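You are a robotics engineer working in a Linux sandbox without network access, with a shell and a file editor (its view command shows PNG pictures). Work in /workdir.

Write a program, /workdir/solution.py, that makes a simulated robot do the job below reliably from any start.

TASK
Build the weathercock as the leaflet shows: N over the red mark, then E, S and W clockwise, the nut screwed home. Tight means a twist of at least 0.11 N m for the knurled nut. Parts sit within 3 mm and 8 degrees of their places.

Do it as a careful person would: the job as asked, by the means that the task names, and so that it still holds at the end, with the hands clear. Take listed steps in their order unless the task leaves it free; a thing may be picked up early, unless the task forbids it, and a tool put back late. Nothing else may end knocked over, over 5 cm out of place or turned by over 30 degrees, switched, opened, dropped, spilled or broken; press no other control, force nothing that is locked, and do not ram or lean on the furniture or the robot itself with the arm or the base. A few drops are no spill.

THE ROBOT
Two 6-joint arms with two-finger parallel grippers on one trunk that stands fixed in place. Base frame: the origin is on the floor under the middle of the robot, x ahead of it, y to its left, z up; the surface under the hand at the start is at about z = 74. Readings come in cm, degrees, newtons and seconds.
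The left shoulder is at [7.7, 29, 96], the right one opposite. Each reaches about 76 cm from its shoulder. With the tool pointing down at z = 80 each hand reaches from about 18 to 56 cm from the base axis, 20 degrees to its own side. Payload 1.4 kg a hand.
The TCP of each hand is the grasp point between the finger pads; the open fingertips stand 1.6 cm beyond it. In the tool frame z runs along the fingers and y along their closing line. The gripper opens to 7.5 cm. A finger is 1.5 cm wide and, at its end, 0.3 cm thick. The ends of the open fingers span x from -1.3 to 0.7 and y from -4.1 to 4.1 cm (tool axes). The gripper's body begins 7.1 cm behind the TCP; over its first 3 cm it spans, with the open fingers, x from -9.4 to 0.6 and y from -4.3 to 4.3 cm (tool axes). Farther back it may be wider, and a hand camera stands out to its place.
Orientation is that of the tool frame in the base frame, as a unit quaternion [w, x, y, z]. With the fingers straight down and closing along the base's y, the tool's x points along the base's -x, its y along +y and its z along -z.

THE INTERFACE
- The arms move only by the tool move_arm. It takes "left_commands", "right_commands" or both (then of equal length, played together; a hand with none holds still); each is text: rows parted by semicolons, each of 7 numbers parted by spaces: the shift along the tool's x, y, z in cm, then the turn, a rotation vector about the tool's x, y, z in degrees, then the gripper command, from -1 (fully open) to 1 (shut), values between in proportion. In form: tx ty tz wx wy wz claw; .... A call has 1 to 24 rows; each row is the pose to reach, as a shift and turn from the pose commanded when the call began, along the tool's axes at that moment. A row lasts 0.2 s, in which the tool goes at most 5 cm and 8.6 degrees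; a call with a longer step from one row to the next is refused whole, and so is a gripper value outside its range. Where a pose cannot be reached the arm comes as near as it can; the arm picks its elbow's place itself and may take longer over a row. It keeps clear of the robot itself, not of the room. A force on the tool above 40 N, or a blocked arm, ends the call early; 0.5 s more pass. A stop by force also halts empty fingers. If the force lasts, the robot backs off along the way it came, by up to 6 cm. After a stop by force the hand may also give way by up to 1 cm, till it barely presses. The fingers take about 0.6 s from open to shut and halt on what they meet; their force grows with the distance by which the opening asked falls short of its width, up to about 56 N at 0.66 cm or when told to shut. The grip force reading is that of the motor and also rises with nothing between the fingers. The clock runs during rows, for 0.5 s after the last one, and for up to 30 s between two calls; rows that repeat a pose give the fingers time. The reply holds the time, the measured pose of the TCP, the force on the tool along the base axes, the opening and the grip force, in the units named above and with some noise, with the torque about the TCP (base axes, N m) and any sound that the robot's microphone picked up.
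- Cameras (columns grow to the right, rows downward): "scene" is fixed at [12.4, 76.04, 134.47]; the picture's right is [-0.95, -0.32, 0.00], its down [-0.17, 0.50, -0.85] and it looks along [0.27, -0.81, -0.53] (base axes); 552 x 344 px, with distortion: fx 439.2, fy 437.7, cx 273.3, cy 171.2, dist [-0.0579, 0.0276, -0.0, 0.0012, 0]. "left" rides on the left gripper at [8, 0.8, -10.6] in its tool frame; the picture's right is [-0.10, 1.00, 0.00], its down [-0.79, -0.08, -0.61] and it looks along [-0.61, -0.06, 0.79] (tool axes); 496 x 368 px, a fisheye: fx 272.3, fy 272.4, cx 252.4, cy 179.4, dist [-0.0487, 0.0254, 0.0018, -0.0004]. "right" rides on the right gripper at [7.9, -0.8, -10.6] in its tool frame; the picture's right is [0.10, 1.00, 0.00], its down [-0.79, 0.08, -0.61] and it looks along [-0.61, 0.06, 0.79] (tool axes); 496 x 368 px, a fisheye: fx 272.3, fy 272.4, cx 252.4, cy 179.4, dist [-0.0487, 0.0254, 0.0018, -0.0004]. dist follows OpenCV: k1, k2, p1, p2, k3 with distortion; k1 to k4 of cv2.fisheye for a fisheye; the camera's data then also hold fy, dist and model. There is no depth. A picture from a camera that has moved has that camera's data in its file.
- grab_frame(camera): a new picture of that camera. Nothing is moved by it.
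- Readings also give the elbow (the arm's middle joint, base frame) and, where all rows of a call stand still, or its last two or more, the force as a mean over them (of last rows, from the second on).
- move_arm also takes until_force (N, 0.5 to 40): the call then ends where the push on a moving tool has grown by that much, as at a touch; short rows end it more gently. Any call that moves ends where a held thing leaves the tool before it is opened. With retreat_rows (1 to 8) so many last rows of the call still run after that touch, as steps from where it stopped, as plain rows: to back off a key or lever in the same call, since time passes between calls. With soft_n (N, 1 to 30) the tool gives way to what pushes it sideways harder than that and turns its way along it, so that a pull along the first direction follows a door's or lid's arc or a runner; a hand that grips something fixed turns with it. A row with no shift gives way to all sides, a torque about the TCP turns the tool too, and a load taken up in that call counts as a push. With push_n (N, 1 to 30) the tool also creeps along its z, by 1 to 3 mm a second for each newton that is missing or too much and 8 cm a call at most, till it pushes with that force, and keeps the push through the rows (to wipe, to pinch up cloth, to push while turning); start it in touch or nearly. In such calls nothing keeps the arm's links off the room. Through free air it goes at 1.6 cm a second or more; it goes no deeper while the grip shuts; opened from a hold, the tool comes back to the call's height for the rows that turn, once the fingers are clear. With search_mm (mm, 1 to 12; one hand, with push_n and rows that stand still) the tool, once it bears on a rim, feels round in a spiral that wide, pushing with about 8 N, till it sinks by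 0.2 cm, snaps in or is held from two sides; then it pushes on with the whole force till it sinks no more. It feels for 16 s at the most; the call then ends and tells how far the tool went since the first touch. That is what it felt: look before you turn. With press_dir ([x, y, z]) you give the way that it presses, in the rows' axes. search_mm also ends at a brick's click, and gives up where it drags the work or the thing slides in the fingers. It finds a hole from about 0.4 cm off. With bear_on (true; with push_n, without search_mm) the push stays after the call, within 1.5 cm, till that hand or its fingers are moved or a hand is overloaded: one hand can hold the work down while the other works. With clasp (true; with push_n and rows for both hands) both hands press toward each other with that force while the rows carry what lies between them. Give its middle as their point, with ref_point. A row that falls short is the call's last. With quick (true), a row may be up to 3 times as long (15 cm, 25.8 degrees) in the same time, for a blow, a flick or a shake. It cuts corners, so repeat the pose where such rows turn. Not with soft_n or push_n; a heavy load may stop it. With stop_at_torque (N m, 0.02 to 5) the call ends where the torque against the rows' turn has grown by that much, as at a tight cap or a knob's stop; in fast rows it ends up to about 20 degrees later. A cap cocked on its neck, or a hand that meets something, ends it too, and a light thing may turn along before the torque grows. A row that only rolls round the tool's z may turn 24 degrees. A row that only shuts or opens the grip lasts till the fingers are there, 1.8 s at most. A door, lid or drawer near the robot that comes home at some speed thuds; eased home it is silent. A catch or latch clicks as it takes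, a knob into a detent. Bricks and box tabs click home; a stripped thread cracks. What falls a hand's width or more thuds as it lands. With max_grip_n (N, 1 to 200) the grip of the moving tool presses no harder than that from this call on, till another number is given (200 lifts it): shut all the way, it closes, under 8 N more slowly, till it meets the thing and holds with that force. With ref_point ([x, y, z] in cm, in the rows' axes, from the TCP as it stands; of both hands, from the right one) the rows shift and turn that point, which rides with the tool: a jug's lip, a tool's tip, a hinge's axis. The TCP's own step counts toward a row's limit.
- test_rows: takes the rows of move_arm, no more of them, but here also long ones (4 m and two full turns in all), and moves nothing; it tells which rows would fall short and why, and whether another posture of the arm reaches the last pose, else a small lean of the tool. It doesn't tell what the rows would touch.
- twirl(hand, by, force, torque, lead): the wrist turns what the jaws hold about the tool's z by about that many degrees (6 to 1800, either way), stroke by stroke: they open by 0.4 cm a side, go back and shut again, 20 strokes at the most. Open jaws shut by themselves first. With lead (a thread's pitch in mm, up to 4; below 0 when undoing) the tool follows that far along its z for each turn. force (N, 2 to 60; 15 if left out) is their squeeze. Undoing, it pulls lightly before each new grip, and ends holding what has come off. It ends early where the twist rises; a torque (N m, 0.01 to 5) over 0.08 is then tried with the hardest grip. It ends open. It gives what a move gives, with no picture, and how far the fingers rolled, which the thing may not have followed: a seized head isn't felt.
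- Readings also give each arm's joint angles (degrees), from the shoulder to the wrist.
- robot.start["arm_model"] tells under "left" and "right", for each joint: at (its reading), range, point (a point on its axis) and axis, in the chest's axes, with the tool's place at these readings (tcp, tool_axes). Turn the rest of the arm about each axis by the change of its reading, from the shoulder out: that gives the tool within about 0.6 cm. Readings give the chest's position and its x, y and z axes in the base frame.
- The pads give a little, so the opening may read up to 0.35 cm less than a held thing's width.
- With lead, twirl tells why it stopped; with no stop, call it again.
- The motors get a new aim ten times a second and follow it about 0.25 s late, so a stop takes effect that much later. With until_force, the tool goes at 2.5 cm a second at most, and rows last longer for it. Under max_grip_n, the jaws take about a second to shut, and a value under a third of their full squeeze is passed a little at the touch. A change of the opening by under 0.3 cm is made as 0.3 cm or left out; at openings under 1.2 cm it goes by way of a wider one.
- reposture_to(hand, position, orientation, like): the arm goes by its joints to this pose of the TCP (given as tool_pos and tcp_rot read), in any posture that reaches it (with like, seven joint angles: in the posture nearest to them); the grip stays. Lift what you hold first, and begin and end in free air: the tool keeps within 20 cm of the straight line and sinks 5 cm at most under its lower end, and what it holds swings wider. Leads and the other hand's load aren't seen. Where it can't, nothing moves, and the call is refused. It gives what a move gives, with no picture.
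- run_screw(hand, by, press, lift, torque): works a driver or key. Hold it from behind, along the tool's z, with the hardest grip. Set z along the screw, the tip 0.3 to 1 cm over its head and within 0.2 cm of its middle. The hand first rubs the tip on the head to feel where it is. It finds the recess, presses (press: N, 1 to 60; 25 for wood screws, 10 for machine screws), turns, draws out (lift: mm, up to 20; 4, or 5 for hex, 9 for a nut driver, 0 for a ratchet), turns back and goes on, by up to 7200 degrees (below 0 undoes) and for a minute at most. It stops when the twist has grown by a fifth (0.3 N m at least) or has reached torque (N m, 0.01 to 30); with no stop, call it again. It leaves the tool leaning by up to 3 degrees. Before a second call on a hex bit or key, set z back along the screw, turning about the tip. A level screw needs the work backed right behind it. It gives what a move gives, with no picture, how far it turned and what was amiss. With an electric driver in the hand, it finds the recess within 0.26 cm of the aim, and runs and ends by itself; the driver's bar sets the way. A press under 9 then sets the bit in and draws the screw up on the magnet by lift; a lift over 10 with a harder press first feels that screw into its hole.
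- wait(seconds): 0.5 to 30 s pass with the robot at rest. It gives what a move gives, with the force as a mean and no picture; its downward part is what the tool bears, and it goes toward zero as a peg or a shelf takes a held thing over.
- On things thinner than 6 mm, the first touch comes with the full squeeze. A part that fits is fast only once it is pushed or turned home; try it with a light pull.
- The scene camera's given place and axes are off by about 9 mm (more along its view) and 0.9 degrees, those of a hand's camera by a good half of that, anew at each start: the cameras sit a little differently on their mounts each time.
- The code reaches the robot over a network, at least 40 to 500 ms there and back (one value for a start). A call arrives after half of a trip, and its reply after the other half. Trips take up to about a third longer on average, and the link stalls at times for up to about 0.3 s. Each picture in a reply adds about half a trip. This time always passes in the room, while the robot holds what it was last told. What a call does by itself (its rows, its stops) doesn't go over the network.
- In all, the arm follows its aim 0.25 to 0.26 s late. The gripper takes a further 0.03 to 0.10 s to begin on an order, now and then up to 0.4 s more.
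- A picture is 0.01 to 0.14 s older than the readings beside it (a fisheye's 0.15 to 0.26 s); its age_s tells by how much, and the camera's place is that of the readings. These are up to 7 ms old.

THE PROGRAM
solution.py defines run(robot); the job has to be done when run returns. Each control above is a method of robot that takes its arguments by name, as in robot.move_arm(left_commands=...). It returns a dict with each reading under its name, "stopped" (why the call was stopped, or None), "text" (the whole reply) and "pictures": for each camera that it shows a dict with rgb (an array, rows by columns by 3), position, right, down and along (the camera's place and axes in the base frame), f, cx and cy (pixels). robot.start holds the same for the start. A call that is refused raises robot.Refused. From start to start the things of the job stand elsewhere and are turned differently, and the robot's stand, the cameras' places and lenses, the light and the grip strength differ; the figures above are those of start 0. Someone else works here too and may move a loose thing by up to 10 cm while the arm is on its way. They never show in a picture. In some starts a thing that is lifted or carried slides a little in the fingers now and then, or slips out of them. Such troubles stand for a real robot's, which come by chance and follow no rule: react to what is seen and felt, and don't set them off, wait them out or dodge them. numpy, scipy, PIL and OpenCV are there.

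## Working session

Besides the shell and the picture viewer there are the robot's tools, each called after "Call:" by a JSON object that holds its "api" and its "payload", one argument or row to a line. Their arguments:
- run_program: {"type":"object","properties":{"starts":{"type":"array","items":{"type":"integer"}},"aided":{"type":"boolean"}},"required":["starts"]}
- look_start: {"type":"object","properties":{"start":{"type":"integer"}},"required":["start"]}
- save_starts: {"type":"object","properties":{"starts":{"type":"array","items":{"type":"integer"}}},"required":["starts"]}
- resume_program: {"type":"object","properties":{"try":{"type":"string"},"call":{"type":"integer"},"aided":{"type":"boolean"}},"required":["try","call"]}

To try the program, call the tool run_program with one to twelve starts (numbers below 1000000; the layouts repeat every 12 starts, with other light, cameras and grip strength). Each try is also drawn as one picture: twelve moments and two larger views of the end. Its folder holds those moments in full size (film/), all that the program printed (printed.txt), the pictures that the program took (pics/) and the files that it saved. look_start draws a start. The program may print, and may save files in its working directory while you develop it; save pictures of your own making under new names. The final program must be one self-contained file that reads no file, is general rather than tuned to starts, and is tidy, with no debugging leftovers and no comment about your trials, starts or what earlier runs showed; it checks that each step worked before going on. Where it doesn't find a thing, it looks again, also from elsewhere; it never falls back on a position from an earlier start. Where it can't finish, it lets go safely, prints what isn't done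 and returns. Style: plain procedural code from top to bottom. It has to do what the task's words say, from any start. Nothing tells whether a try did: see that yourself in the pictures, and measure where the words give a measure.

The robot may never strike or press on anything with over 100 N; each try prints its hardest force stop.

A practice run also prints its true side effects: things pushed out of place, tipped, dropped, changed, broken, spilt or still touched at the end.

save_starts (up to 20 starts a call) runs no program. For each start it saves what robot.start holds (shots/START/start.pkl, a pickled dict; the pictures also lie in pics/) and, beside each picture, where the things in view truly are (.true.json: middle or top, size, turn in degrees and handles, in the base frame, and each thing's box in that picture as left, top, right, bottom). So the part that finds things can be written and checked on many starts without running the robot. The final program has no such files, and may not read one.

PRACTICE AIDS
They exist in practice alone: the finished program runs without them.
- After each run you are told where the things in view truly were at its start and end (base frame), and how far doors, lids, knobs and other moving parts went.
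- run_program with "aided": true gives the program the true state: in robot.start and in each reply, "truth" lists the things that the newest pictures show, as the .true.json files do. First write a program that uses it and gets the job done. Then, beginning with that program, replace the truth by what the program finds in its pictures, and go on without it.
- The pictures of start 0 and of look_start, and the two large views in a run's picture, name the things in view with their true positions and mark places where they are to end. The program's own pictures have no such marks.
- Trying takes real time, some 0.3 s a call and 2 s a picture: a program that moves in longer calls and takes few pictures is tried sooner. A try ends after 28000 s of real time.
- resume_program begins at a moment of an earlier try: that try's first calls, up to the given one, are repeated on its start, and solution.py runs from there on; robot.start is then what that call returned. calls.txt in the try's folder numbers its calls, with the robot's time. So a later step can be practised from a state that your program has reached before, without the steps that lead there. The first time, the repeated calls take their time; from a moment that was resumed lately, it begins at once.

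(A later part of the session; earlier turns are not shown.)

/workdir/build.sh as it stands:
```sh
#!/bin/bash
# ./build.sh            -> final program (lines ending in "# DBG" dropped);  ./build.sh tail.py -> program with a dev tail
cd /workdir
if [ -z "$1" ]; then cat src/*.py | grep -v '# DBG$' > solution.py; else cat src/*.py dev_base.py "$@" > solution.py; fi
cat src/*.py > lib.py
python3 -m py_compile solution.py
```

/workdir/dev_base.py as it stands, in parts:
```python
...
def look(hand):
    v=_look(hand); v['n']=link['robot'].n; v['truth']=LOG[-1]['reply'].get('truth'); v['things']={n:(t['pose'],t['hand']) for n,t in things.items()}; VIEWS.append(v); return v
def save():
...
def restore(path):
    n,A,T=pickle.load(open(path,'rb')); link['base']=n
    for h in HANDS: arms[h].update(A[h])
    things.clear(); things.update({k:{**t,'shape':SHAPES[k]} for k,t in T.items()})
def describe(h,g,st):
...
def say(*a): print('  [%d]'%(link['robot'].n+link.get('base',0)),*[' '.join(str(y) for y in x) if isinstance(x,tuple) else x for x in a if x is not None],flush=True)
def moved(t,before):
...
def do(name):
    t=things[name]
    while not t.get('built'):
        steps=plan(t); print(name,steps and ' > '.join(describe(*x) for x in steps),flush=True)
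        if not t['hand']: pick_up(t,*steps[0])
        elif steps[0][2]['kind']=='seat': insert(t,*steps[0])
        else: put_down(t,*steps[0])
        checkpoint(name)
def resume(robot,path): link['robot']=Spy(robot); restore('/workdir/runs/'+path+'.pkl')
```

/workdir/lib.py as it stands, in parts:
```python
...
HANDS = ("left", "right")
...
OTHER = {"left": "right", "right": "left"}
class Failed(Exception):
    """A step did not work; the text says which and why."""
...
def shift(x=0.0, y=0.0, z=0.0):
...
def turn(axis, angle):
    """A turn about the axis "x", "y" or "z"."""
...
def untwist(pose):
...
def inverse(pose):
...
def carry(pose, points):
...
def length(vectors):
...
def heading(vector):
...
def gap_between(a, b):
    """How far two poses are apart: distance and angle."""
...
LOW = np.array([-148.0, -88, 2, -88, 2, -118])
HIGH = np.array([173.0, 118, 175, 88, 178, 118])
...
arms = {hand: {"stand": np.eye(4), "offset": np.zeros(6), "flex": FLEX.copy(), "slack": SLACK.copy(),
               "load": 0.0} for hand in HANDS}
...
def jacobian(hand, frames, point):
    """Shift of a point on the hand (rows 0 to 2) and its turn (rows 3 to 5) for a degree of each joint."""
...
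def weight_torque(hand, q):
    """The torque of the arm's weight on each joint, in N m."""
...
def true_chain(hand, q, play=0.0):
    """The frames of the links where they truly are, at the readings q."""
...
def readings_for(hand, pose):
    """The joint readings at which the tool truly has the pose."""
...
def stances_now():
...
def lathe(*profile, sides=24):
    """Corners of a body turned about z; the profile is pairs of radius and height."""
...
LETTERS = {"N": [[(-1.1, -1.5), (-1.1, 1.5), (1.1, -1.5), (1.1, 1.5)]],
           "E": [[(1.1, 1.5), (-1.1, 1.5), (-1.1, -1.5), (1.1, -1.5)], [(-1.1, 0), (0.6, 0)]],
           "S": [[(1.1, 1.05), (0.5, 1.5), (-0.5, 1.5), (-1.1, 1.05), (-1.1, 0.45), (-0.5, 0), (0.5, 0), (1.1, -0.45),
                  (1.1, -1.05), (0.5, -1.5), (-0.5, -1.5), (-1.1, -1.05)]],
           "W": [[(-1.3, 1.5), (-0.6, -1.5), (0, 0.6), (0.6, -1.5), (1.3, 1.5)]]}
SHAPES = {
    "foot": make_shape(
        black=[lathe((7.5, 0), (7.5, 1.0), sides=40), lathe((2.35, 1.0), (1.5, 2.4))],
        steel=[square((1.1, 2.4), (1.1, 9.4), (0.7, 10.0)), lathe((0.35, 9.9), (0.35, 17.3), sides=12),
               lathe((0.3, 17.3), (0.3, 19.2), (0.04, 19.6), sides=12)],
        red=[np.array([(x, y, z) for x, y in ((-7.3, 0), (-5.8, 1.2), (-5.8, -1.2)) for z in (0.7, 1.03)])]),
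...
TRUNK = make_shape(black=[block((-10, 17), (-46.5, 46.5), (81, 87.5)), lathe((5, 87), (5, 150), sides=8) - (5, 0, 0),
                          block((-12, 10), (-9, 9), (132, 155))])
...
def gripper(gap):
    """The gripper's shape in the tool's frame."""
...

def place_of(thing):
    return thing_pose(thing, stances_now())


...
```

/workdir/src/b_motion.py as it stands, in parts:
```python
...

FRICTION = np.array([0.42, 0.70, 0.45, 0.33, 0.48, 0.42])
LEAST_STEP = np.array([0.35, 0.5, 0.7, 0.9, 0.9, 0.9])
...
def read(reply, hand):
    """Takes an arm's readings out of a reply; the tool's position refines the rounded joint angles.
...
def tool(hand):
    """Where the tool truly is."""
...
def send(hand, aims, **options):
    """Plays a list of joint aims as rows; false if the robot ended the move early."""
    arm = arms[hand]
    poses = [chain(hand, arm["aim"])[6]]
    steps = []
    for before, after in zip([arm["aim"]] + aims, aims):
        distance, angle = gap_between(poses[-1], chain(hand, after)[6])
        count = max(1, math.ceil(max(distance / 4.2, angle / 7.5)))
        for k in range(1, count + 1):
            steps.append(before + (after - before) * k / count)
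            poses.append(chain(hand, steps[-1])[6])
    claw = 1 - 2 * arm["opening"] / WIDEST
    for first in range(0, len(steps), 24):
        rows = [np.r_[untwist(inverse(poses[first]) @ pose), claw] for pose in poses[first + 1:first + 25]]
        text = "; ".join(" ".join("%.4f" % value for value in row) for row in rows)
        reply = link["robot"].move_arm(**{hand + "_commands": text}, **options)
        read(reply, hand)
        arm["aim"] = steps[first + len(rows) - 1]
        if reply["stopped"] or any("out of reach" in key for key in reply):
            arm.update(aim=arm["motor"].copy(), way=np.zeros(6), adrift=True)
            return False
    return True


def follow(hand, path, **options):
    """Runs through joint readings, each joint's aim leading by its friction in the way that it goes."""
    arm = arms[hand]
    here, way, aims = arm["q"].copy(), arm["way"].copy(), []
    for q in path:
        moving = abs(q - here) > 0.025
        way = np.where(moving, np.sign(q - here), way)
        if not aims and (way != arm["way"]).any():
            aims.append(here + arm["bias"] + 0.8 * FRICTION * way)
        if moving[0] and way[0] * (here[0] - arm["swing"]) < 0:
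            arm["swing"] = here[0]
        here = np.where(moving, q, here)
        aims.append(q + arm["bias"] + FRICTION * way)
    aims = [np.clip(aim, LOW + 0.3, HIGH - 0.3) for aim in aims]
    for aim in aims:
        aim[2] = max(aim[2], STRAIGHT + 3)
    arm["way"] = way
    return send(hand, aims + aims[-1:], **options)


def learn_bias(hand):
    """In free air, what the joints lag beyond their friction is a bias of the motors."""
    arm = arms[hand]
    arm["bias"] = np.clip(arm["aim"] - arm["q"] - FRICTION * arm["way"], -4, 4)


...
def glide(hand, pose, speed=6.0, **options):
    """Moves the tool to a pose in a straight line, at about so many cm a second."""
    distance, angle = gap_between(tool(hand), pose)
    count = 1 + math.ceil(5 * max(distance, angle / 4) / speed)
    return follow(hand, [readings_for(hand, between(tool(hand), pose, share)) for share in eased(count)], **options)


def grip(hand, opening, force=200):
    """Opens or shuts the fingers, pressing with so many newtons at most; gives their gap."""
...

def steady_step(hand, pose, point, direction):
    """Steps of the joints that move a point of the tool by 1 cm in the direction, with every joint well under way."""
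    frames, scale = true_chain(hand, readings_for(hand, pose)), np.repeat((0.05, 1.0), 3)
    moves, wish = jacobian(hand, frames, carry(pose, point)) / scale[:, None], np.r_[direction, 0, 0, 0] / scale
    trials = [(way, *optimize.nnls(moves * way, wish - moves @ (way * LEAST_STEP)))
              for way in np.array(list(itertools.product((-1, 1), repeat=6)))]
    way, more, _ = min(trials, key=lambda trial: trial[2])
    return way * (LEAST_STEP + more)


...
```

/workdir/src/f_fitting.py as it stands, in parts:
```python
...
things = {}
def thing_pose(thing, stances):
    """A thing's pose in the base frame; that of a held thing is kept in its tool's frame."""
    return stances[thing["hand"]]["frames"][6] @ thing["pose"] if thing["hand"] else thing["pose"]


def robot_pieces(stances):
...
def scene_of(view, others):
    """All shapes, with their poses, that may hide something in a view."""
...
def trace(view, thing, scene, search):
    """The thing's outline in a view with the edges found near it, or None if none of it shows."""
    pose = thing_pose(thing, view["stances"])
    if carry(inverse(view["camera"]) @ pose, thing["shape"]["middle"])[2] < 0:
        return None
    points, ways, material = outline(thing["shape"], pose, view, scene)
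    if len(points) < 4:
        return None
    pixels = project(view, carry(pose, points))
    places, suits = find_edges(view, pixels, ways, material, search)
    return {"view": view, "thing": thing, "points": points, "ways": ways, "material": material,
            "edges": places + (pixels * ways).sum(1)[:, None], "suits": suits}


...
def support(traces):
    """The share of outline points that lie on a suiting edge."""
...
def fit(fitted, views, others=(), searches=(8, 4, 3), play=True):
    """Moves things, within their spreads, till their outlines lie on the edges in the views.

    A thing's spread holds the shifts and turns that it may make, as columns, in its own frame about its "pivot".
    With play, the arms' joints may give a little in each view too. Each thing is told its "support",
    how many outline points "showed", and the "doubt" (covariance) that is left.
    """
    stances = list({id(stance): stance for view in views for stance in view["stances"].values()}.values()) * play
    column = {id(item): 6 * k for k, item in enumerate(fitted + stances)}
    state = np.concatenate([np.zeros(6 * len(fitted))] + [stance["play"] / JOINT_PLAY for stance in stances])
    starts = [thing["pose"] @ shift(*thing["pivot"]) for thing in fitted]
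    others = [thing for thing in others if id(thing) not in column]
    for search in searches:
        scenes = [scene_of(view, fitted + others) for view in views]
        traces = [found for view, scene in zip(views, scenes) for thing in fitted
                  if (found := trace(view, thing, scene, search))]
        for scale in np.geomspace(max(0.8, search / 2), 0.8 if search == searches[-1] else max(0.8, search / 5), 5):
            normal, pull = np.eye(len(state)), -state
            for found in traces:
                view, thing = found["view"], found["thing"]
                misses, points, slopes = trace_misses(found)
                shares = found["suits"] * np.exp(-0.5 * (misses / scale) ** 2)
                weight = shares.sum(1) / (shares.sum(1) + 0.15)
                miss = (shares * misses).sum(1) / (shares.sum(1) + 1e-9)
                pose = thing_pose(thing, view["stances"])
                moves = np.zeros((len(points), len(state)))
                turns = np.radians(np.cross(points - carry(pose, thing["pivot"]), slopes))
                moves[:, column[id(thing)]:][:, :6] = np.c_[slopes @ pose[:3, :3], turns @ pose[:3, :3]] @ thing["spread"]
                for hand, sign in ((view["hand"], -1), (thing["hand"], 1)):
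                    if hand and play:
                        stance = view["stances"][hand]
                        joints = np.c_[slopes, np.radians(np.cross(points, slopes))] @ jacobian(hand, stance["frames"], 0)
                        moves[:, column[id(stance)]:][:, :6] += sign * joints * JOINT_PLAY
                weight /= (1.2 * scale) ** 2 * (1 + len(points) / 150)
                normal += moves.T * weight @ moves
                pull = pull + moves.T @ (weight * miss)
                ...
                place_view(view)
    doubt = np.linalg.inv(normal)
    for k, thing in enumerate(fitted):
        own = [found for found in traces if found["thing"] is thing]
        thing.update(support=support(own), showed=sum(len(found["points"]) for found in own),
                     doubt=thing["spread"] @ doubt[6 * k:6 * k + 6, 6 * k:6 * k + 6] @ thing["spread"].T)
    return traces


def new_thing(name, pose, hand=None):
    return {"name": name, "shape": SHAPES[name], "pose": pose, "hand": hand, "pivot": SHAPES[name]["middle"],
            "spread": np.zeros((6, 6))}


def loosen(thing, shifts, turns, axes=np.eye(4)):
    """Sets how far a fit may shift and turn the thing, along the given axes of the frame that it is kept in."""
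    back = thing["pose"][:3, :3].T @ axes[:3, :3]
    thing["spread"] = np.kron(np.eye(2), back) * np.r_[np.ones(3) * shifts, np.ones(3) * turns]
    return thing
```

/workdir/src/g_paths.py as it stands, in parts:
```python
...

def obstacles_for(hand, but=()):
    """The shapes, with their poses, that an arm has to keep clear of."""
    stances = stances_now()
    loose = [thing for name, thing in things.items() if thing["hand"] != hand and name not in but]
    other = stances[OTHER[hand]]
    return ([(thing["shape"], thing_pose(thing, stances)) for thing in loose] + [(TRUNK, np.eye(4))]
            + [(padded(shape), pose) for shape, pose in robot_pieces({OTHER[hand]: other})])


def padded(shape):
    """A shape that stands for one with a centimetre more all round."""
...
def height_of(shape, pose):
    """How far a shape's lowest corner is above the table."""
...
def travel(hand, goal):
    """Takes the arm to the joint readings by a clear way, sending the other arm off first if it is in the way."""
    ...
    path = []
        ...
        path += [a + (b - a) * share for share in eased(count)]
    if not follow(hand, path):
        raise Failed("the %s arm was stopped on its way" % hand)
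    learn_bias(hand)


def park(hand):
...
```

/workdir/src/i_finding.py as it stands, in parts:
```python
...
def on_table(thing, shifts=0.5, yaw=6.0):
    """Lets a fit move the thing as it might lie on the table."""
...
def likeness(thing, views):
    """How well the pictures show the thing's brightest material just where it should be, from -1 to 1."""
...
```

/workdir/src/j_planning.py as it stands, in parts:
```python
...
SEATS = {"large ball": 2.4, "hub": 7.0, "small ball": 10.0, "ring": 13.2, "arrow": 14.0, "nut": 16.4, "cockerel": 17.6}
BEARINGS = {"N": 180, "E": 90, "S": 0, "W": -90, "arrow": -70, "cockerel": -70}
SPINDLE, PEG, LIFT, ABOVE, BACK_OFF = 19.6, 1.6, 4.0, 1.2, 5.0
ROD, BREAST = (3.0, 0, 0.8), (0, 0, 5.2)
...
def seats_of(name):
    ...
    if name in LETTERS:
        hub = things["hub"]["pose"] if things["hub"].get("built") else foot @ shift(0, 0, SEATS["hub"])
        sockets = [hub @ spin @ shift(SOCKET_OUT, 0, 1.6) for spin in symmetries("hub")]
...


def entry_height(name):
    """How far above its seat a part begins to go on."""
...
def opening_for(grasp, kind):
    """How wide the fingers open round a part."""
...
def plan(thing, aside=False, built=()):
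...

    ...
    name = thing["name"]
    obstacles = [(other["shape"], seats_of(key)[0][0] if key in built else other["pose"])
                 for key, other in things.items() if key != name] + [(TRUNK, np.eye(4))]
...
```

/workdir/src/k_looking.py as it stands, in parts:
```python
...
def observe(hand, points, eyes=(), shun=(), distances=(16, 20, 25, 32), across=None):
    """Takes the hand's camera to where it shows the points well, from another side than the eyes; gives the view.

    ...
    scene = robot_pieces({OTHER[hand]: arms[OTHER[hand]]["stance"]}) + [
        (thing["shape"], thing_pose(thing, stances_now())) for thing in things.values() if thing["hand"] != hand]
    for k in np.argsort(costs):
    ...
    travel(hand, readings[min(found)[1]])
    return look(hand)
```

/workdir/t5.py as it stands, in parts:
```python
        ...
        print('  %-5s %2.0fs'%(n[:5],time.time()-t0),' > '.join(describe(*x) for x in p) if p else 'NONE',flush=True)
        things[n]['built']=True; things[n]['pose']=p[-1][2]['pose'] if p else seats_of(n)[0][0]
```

```bash
cd /workdir && python3 - <<'E'
import re
p='src/b_motion.py'; s=open(p).read()
s=s.replace('FRICTION = np.array([0.42, 0.70, 0.45, 0.33, 0.48, 0.42])','FRICTION = np.array([(0.29, 0.17, 0.1, 0.31, 0.42, 0.34), (0, 0.085, 0.07, 0.24, 0.4, 0)])')
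s=s.replace('''def follow(hand, path''','''def friction(hand, q):
    """How far a joint's aim has to lead before it moves; that grows with the weight on it."""
    return FRICTION[0] + FRICTION[1] * abs(weight_torque(hand, q))


def follow(hand, path''')
s=s.replace('0.8 * FRICTION * way','0.8 * friction(hand, here) * way').replace('aims.append(q + arm["bias"] + FRICTION * way)','aims.append(q + arm["bias"] + friction(hand, q) * way)')
s=s.replace('''def learn_bias(hand):''','''def learn_bias(hand, share=1.0):''').replace('''arm["bias"] = np.clip(arm["aim"] - arm["q"] - FRICTION * arm["way"], -4, 4)''','''arm["bias"] += share * (arm["aim"] - arm["q"] - friction(hand, arm["q"]) * arm["way"] - arm["bias"])''')
i=s.index('def steady_step(')
s=s[:i]+'''def joint_steps(hand, frames, point, wish, slack, least=0, way=None):
    """Steps of the joints, none shorter than least, that shift and turn a point of the hand about as wished.

    With way, joints that would have to turn back are avoided.
    """
    scale = np.repeat(slack, 3)
    moves = jacobian(hand, frames, point) / scale[:, None]
    risk = np.zeros(6) if way is None else (0.14 * length(moves.T)) ** 2
    trials = [(signs, *optimize.nnls(moves * signs, wish / scale - moves @ (signs * least)))
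              for signs in np.array(list(itertools.product((-1, 1), repeat=6)))]
    signs, more, _ = min(trials, key=lambda trial: trial[2] ** 2 + risk @ (trial[0] != way))
    return signs, least + more


def settle(hand, pose, within):
    """Creeps up on a pose in free air, by small steps of the motors' aims."""
    arm = arms[hand]
    for _ in range(6):
        miss = np.r_[pose[:3, 3] - tool(hand)[:3, 3], untwist(pose @ inverse(tool(hand)))[3:]]
        if length(miss[:3]) < within and length(miss[3:]) < 1.5:
            break
        way, steps = joint_steps(hand, arm["stance"]["frames"], tool(hand)[:3, 3], miss, (0.02, 0.4), way=arm["way"])
        aim = arm["aim"] + way * (steps + 0.8 * friction(hand, arm["q"]) * abs(way - arm["way"]))
        arm["way"] = way
        send(hand, [np.clip(aim, LOW + 0.3, HIGH - 0.3)] * 2)


def descend(hand, pose, point, heights):
    """Brings a point of the tool straight down to where the pose has it, halting at the heights over that.

    The tool turns a little meanwhile so that every joint keeps moving one way, which makes its lag steady.
    """
    arm = arms[hand]
    way, steps = joint_steps(hand, true_chain(hand, readings_for(hand, pose)), carry(pose, point),
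                             -np.eye(6)[2], (0.05, 1.0), LEAST_STEP)
    for height in heights:
        change = readings_for(hand, pose) - height * way * steps - arm["q"]
        change *= (change * way > 0) | (height > 1.5)
        follow(hand, [arm["q"] + change * share for share in np.linspace(0, 1, 4 + int(abs(change).max()))[1:]])
        if height > 0.4:
            learn_bias(hand, 0.5)


'''
s=s.replace('''    """Plays a list of joint aims as rows; false if the robot ended the move early."""''','''    """Plays a list of joint aims as rows."""''')
s=s.replace('''            arm.update(aim=arm["motor"].copy(), way=np.zeros(6), adrift=True)
            return False
    return True''','''            arm.update(aim=arm["motor"].copy(), way=np.zeros(6), bias=np.zeros(6), adrift=True)
            raise Failed("the %s arm did not get there (%s)" % (hand, reply["stopped"] or "out of reach"))''')
s=s.replace('    return send(hand, aims + aims[-1:], **options)','    send(hand, aims + aims[-1:], **options)').replace('    return follow(hand, [readings_for(hand, between','    follow(hand, [readings_for(hand, between')
open(p,'w').write(s)

p='src/g_paths.py'; s=open(p).read()
s=s.replace('''    if not follow(hand, path):
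        raise Failed("the %s arm was stopped on its way" % hand)
    learn_bias(hand)''','''    follow(hand, path)
    learn_bias(hand, 0.6)''')
s=s.replace('''    stances = stances_now()
    loose = [thing for name, thing in things.items() if thing["hand"] != hand and name not in but]
    other = stances[OTHER[hand]]
    return ([(thing["shape"], thing_pose(thing, stances)) for thing in loose] + [(TRUNK, np.eye(4))]
            + [(padded(shape), pose) for shape, pose in robot_pieces({OTHER[hand]: other})])''','''    return ([(thing["shape"], place_of(thing)) for thing in things.values() if thing["hand"] != hand] + [(TRUNK, np.eye(4))]
            + [(padded(shape), pose) for shape, pose in robot_pieces({OTHER[hand]: arms[OTHER[hand]]["stance"]})])''').replace('def obstacles_for(hand, but=()):','def obstacles_for(hand):')
open(p,'w').write(s)

p='src/f_fitting.py'; s=open(p).read()
s=s.replace('''    """A thing's pose in the base frame; that of a held thing is kept in its tool's frame."""
    return stances[thing["hand"]]["frames"][6] @ thing["pose"] if thing["hand"] else thing["pose"]
''','''    """A thing's pose in the base frame. It is kept in the frame of the tool that holds it or the thing that it is on."""
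    if thing["on"]:
        return thing_pose(things[thing["on"]], stances) @ thing["pose"]
    return stances[thing["hand"]]["frames"][6] @ thing["pose"] if thing["hand"] else thing["pose"]


def place_of(thing):
    return thing_pose(thing, stances_now())


def bearers(thing):
    """The thing and those that it is built onto."""
    return [thing] + (bearers(things[thing["on"]]) if thing["on"] else [])
''')
s=s.replace('''    others = [thing for thing in others if id(thing) not in column]
    for search in searches:
        scenes = [scene_of(view, fitted + others) for view in views]
        traces = [found for view, scene in zip(views, scenes) for thing in fitted
                  if (found := trace(view, thing, scene, search))]''','''    every = fitted + [thing for thing in others if id(thing) not in column]
    movers = {id(thing): [bearer for bearer in bearers(thing) if id(bearer) in column] for thing in every}
    for search in searches:
        scenes = [scene_of(view, every) for view in views]
        traces = [found for view, scene in zip(views, scenes) for thing in every
                  if movers[id(thing)] and (found := trace(view, thing, scene, search))]''')
s=s.replace('''                pose = thing_pose(thing, view["stances"])
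                moves = np.zeros((len(points), len(state)))
                turns = np.radians(np.cross(points - carry(pose, thing["pivot"]), slopes))
                moves[:, column[id(thing)]:][:, :6] = np.c_[slopes @ pose[:3, :3], turns @ pose[:3, :3]] @ thing["spread"]
''','''                moves = np.zeros((len(points), len(state)))
                for mover in movers[id(thing)]:
                    pose = thing_pose(mover, view["stances"])
                    turns = np.radians(np.cross(points - carry(pose, mover["pivot"]), slopes))
                    moves[:, column[id(mover)]:][:, :6] = np.c_[slopes @ pose[:3, :3], turns @ pose[:3, :3]] @ mover["spread"]
''')
s=s.replace('''"hand": hand, "pivot": SHAPES[name]["middle"],
            "spread"''','''"hand": hand, "on": None,
            "pivot": SHAPES[name]["middle"], "spread"''')
s=s.replace('''    With play, the arms' joints may give a little in each view too. Each thing is told its "support",
    how many outline points "showed", and the "doubt" (covariance) that is left.''','''    What is built onto it goes along. With play, the arms' joints may give a little in each view too.
    Each thing is told its "support" and how many outline points "showed".''')
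s=s.replace('''    doubt = np.linalg.inv(normal)
    for k, thing in enumerate(fitted):
        own = [found for found in traces if found["thing"] is thing]
        thing.update(support=support(own), showed=sum(len(found["points"]) for found in own),
                     doubt=thing["spread"] @ doubt[6 * k:6 * k + 6, 6 * k:6 * k + 6] @ thing["spread"].T)''','''    for thing in fitted:
        own = [found for found in traces if any(mover is thing for mover in movers[id(found["thing"])])]
        thing.update(support=support(own), showed=sum(len(found["points"]) for found in own))''')
s=s.replace('''def loosen(thing, shifts, turns, axes=np.eye(4)):
    """Sets how far a fit may shift and turn the thing, along the given axes of the frame that it is kept in."""
    back = thing["pose"][:3, :3].T @ axes[:3, :3]
    thing["spread"] = np.kron(np.eye(2), back)''','''def loosen(thing, shifts, turns):
    """Sets how far a fit may shift and turn the thing, along the axes of the frame that it is kept in."""
    thing["spread"] = np.kron(np.eye(2), thing["pose"][:3, :3].T)''')
open(p,'w').write(s)

p='src/i_finding.py'; s=open(p).read()
s=s.replace('thing_pose(thing, stances_now())','place_of(thing)'); open(p,'w').write(s)
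p='src/k_looking.py'; s=open(p).read()
s=s.replace('thing_pose(thing, stances_now())','place_of(thing)'); open(p,'w').write(s)
p='src/j_planning.py'; s=open(p).read()
s=s.replace('''hub = things["hub"]["pose"] if things["hub"].get("built") else''','''hub = place_of(things["hub"]) if things["hub"]["on"] else''').replace('if key in built else other["pose"])','if key in built else place_of(other))')
s=s.replace('LIFT, ABOVE, BACK_OFF = 19.6, 1.6, 4.0, 1.2, 5.0','LIFT, ABOVE, BACK_OFF = 19.6, 1.6, 4.0, 2.0, 5.0')
open(p,'w').write(s)
p='dev_base.py'; s=open(p).read()
s=s.replace("{n:(t['pose'],t['hand']) for n,t in things.items()}","{n:(place_of(t) if t['on'] else t['pose'],t['hand']) for n,t in things.items()}").replace("while not t.get('built')","while not t['on']").replace("{k:{**t,'shape':SHAPES[k]}","{k:{'on':None,**t,'shape':SHAPES[k]}")
open(p,'w').write(s)
p='t5.py'; s=open(p).read()
s=s.replace("things[n]['built']=True; ",""); open(p,'w').write(s)
E
cat > src/l_handling.py <<'E'
# ---------------------------------------------------------------- picking up and putting down

def tool_for(thing, pose):
    """The tool's pose that gives a held thing that pose."""
    return pose @ inverse(thing["pose"])


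def pick_up(thing, hand, grasp, station):
    arm = arms[hand]
    relative = inverse(thing["pose"]) @ station["pose"] @ grasp["pose"]
    arm["opening"] = opening_for(grasp, station["kind"])
    views = []
    for back in (BACK_OFF, 2.0):
        pose = thing["pose"] @ relative @ shift(0, 0, -back)
        glide(hand, pose) if views else travel(hand, readings_for(hand, pose))
        learn_bias(hand, 0.5)
        views.append(look(hand))
        before = thing["pose"]  # DBG
        fit([on_table(thing, 0.2, 3)], views, things.values())
        say("seen", back, moved(thing, before), "like %.2f" % likeness(thing, views[-1:]))  # DBG
    pose = thing["pose"] @ relative
    glide(hand, pose, 3.0)
    settle(hand, pose, 0.12)
    off = untwist(inverse(pose) @ tool(hand))  # DBG
    gap = grip(hand, 0.0)
    say("off", off, "gap", gap, grasp["width"], untwist(inverse(pose) @ tool(hand))[:3])  # DBG
    held = inverse(tool(hand)) @ pose @ inverse(grasp["pose"])
    thing.update(hand=hand, grasp=grasp, pose=shift(0, -carry(held, grasp["point"])[1], 0) @ held)
    glide(hand, shift(0, 0, LIFT) @ tool(hand))
    learn_bias(hand)
    refit_held(thing, [look(hand)], 0.4 if station["kind"] == "skew" else 0.15)


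def in_hand(thing, slide):
    """Lets a fit move a held thing as it might slide between the pads."""
    thing["pivot"] = np.array(thing["grasp"]["point"], float)
    return loosen(thing, (slide, 0.04, slide), (1.5, 15 * slide, 1.5))


def refit_held(thing, views, slide=0.15, more=()):
    befores = [other["pose"] for other in [thing, *more]]  # DBG
    fit([in_hand(thing, slide), *more], views, things.values(), (12, 6, 3), play=len(views) > 1)
    say("in hand", arms[thing["hand"]]["gap"], *[moved(*pair) for pair in zip([thing, *more], befores)])  # DBG


def lower(thing, goal, speed=4.0):
    """Lowers a held thing to a pose, pressing lightly where it hangs; gives how far it stays above that."""
    for press in (0.1, 0.45, 0.8):
        glide(thing["hand"], tool_for(thing, shift(0, 0, -press) @ goal), speed)
        above = place_of(thing)[2, 3] - goal[2, 3]
        say("lower", place_of(thing)[:3, 3] - goal[:3, 3], "%.1f" % gap_between(place_of(thing), goal)[1], arms[thing["hand"]]["reply"][thing["hand"] + "_contact_force"])  # DBG
        if not 0.12 < above < 1.1 - press:
            break
    return above


def let_go(thing, kind):
    hand = thing["hand"]
    thing.update(pose=place_of(thing), hand=None, pivot=thing["shape"]["middle"])
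    grip(hand, opening_for(thing["grasp"], kind))
    arms[hand]["bias"] = np.zeros(6)
    glide(hand, tool(hand) @ shift(0, 0, -BACK_OFF), 4.0)


def put_down(thing, hand, grasp, station):
    rest = station["pose"]
    travel(hand, readings_for(hand, tool_for(thing, shift(0, 0, LIFT) @ rest)))
    refit_held(thing, [look(hand)])
    spare = max(0.0, 0.1 - height_of(gripper(arms[hand]["gap"]), tool_for(thing, rest)))
    glide(hand, tool_for(thing, shift(0, 0, 1.0) @ rest))
    learn_bias(hand, 0.6)
    lower(thing, shift(0, 0, spare) @ rest, 2.0)
    let_go(thing, "rest")
    thing["pose"] = rest
    views = [look(hand)]
    fit([on_table(thing, 0.3, 4)], views, things.values(), (12, 6, 3), play=False)
    say("lies", moved(thing, rest), "like %.2f" % likeness(thing, views))  # DBG


# ---------------------------------------------------------------- building in

def weathercock(slide=0.12):
    """Lets a fit move what is built so far: the foot on the table, and the hub and the arrow round the spindle."""
    parts = [loosen(things["foot"], slide, (0, 0, 0.7))]
    for name, swing in (("hub", 1.5), ("arrow", 4.0)):
        if things[name]["on"]:
            things[name]["pivot"] = np.zeros(3)
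            parts.append(loosen(things[name], 0.02, (0, 0, swing)))
    return parts


def both_views():
    return [look(hand) for hand in HANDS]


def insert(thing, hand, grasp, station):
    name, rise = thing["name"], entry_height(thing["name"])
    base = things["hub" if name in LETTERS else "foot"]
    relative, nose = inverse(place_of(base)) @ station["pose"], np.array([0, 0, -PEG * (name in LETTERS)])

    def seat(height=0.0):
        return shift(0, 0, height) @ place_of(base) @ relative

    def look_again():
        refit_held(thing, both_views(), more=weathercock())
        return carry(place_of(thing), nose) - carry(seat(), nose)

    def come_down(heights):
        descend(hand, shift(*-lean) @ tool_for(thing, seat(rise)), carry(thing["pose"], nose), heights)

    travel(hand, readings_for(hand, tool_for(thing, seat(rise + ABOVE))))
    points = carry(seat(rise), nose + lathe(*[(0.7, z - 0.8 * (name not in LETTERS)) for z in (0.1, 0.8, 1.5)], sides=8))
    shun = [(shape, shift(0, 0, -share * (rise + ABOVE)) @ pose)
            for shape, pose in robot_pieces({hand: arms[hand]["stance"]}) for share in (0, 0.5, 1)]
    observe(OTHER[hand], points, [carry(tool(hand), arms[hand]["mount"][:3, 3])], shun)
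    lean = np.zeros(3)
    look_again()
    for attempt in range(8):
        come_down((ABOVE, 1.3, 0.6))
        say("over", carry(place_of(thing), nose) - carry(seat(rise), nose))  # DBG
        come_down([-0.8])
        off = look_again()
        say("entered", off - (0, 0, rise))  # DBG
        if off[2] < rise - 0.35:
            break
        lean[:2] += 0.4 * off[:2]
        glide(hand, shift(0, 0, 1.0) @ tool(hand))
    else:
        raise Failed("the %s does not go on" % name)
    for height in np.array([14.5, 10.4, 8.6]) - SEATS.get(name, SPINDLE):
        if height > 0:
            glide(hand, tool_for(thing, seat(height)), 4.0)
            say("passing", place_of(thing)[:3, 3] - seat(height)[:3, 3])  # DBG
    lower(thing, seat())
    say("down", look_again())  # DBG
    if name == "nut":
        return screw(thing, hand)
    let_go(thing, "seat")
    thing.update(pose=relative, on=base["name"])
    views = both_views()
    more = weathercock()
    fit([loosen(thing, (0.04, 0.04, 0.3), (1, 1, 3))] + [part for part in more if part is not thing], views, things.values())
    say("seated", moved(thing, relative), "like %.2f" % likeness(thing, views))  # DBG
    park(OTHER[hand])


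E
python3 - <<'E'
p='/workdir/src/k_looking.py'; s=open(p).read()
s=s.replace("from another side than the eyes; gives the view.","from another side than the eyes.").replace("    return look(hand)\n","")
open(p,'w').write(s)
E
cat > d_a.py <<'E'
def run(robot):
    resume(robot,'014_start0/cp_107')
    for n in ('hub','large ball'):
        t=things[n]; t.update(on='foot',pose=shift(0,0,SEATS[n])@turn('z',heading((inverse(things['foot']['pose'])@t['pose'])[:3,0])))
    try:
        for name in ['N','E','S','W','small ball','ring','arrow']: do(name)
    finally: save()
E
./build.sh d_a.py
```

```text
(no output)
```

Call:
{"api": "resume_program", "payload": {
  "try": "014_start0",
  "call": 107,
  "aided": true
}}

```text
start 0: the program ran to its end; ended at 1028 s after 319 calls; force stops 0; side effects: none; picture: runs/019_start0/film.png
truly, at the start (base frame, cm): large copper ball middle [54.5, 34.2, 76.3], turned -177.0 degrees; compass hub middle [29.0, -3.4, 75.5], turned -35.0 degrees; north arm middle [60.9, 13.8, 74.6], turned 27.0 degrees; east arm middle [44.9, 14.4, 74.6], turned -1.0 degrees; south arm middle [34.9, 16.6, 74.6], turned -29.0 degrees; west arm middle [43.0, -3.2, 74.6], turned -67.0 degrees; small copper ball middle [47.5, -29.6, 75.6], turned 73.0 degrees; bearing ring middle [55.6, -23.0, 74.4], turned -138.0 degrees; wind arrow middle [27.9, -21.9, 75.2], turned 45.0 degrees; copper cockerel middle [64.9, -26.6, 79.1], turned -64.0 degrees; knurled nut middle [59.1, -15.2, 74.6], turned -43.0 degrees; weathercock foot middle [54.0, -4.0, 83.8], turned -90.0 degrees
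truly, at the end (base frame, cm): large copper ball middle [54.0, -4.1, 78.7], turned -179.0 degrees; compass hub middle [54.0, -4.0, 82.5], turned -2.0 degrees; north arm middle [47.2, -3.7, 83.0], turned 178.0 degrees; east arm middle [54.3, 2.7, 83.0], turned 88.0 degrees; south arm middle [60.8, -4.3, 83.0], turned -2.0 degrees; west arm middle [53.7, -10.9, 83.1], turned -92.0 degrees; small copper ball middle [54.0, -4.0, 85.6], turned 140.0 degrees; bearing ring middle [54.0, -4.0, 87.6], turned -80.0 degrees; wind arrow middle [53.9, -4.0, 89.2], turned -70.0 degrees; copper cockerel middle [64.9, -26.6, 79.1], turned -64.0 degrees; knurled nut middle [59.1, -15.2, 74.6], turned -43.0 degrees; weathercock foot middle [54.0, -4.0, 83.8], turned -90.0 degrees; leaflet middle [81.8, -5.8, 87.3], turned -87.0 degrees
59] seen 2.0 [-0.06 -0.01 -0.03] [0.  0.  0.3] s0.59/129 like 0.32
  [362] off [-0.04 -0.04  0.04 -0.17 -0.16  0.1 ] gap 2.16 2.4 [-0.23  0.03  0.09]
  [364] in hand 2.16 [-0.07 -0.04  0.09] [-0.4 -1.2  0.6] s0.45/45
CHECKPOINT ring 364
ring r seat t51 az29 p0.5 c3.0 r43
  [370] in hand 2.16 [-0.14  0.02  0.2 ] [ 0.6 -0.1 -0.8] s0.73/52 [ 0.   -0.2   0.05] [-0.   0.  -0.2] s0.76/922 [-0.02 -0.01 -0.01] [ 0.  0. -0.] s0.77/660
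  [373] over [ 0.01 -0.05  0.54]
  [376] in hand 2.14 [-0.01  0.01 -0.  ] [-0.  -0.2  0.1] s0.83/56 [ 0.03  0.06 -0.  ] [-0.   0.  -0.1] s0.77/1042 [-0.01 -0.   -0.03] [0. 0. 0.] s0.77/755
  [376] entered [ 0.05 -0.1  -0.6 ]
  [377] passing [0.01 0.07 0.13]
  [378] lower [0.03 0.06 0.03] 0.3 [-0.1, 0.7, 0.5]
  [380] in hand 2.14 [ 0.01  0.03 -0.03] [ 0.  -0.2  0. ] s0.81/51 [ 0.06  0.07 -0.06] [ 0.  -0.   0.1] s0.70/1512 [0.01 0.01 0.02] [ 0.  0. -0.] s0.70/1232
  [380] down [-0.04  0.03  0.16]
  [384] seated [ 0.01  0.01 -0.11] [-0.1 -0.1 -0.1] s0.89/64 like 0.61
CHECKPOINT ring 386
arrow r start t40 az89 p1.2 c0.8 r22 > r seat t40 az-25 p1.2 c0.8 r22
  [389] seen 5.0 [ 0.03  0.09 -0.03] [ 0.  -0.  -0.1] s0.78/271 like 0.85
  [391] seen 2.0 [-0.01  0.05 -0.04] [ 0.  -0.  -0.2] s0.77/535 like 0.84
  [393] off [-0.06 -0.05 -0.03  0.35 -0.07  0.09] gap 2.28 2.4 [-0.05 -0.04 -0.01]
  [395] in hand 2.28 [-0.18  0.01  0.16] [ 0.2 -0.9 -3.4] s0.61/238
CHECKPOINT arrow 395
arrow r seat t39 az-26 p1.2 c0.8 r22
  [402] in hand 2.28 [ 0.09  0.02 -0.1 ] [-3.8  1.5 -2.1] s0.69/367 [ 0.18  0.03 -0.06] [-0.  -0.   0.3] s0.79/1013 [-0.   -0.01  0.  ] [ 0.   0.  -0.3] s0.79/677
  [405] over [ 0.11 -0.1   2.  ]
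  [408] in hand 2.28 [ 0.    0.01 -0.01] [-0.3 -0.2 -0.1] s0.69/376 [0.04 0.07 0.03] [ 0.  -0.   0.2] s0.77/1033 [-0.    0.01  0.  ] [ 0.   0.  -0.2] s0.77/691
  [408] entered [-0.04  0.02  0.09]
  [412] over [ 0.08 -0.17  0.65]
  [415] in hand 2.28 [-0.01 -0.01  0.02] [ 0.2  0.2 -0.2] s0.70/378 [0.03 0.08 0.03] [-0.  -0.   0.3] s0.78/1049 [-0.01  0.   -0.01] [ 0.   0.  -0.2] s0.78/713
  [415] entered [ 0.04 -0.16 -0.42]
  [416] passing [ 0.   -0.01  0.06]
  [417] lower [ 0.03 -0.02  0.17] 0.2 [4.8, 4.2, 0.7]
  [418] lower [-0.01 -0.04 -0.18] 0.4 [3.3, 2.6, 0.1]
  [420] in hand 2.28 [ 0.04 -0.01 -0.07] [ 0.1  0.3 -0.2] s0.66/359 [-0.08 -0.08 -0.04] [-0.  -0.   0.3] s0.72/1342 [0.   0.01 0.01] [ 0.   0.  -0.3] s0.71/1060
  [420] down [ 0.05  0.03 -0.09]
  [424] seated [-0.   -0.02 -0.1 ] [-0.  -0.7 -1.6] s0.67/390 like 0.88
CHECKPOINT arrow 426
```

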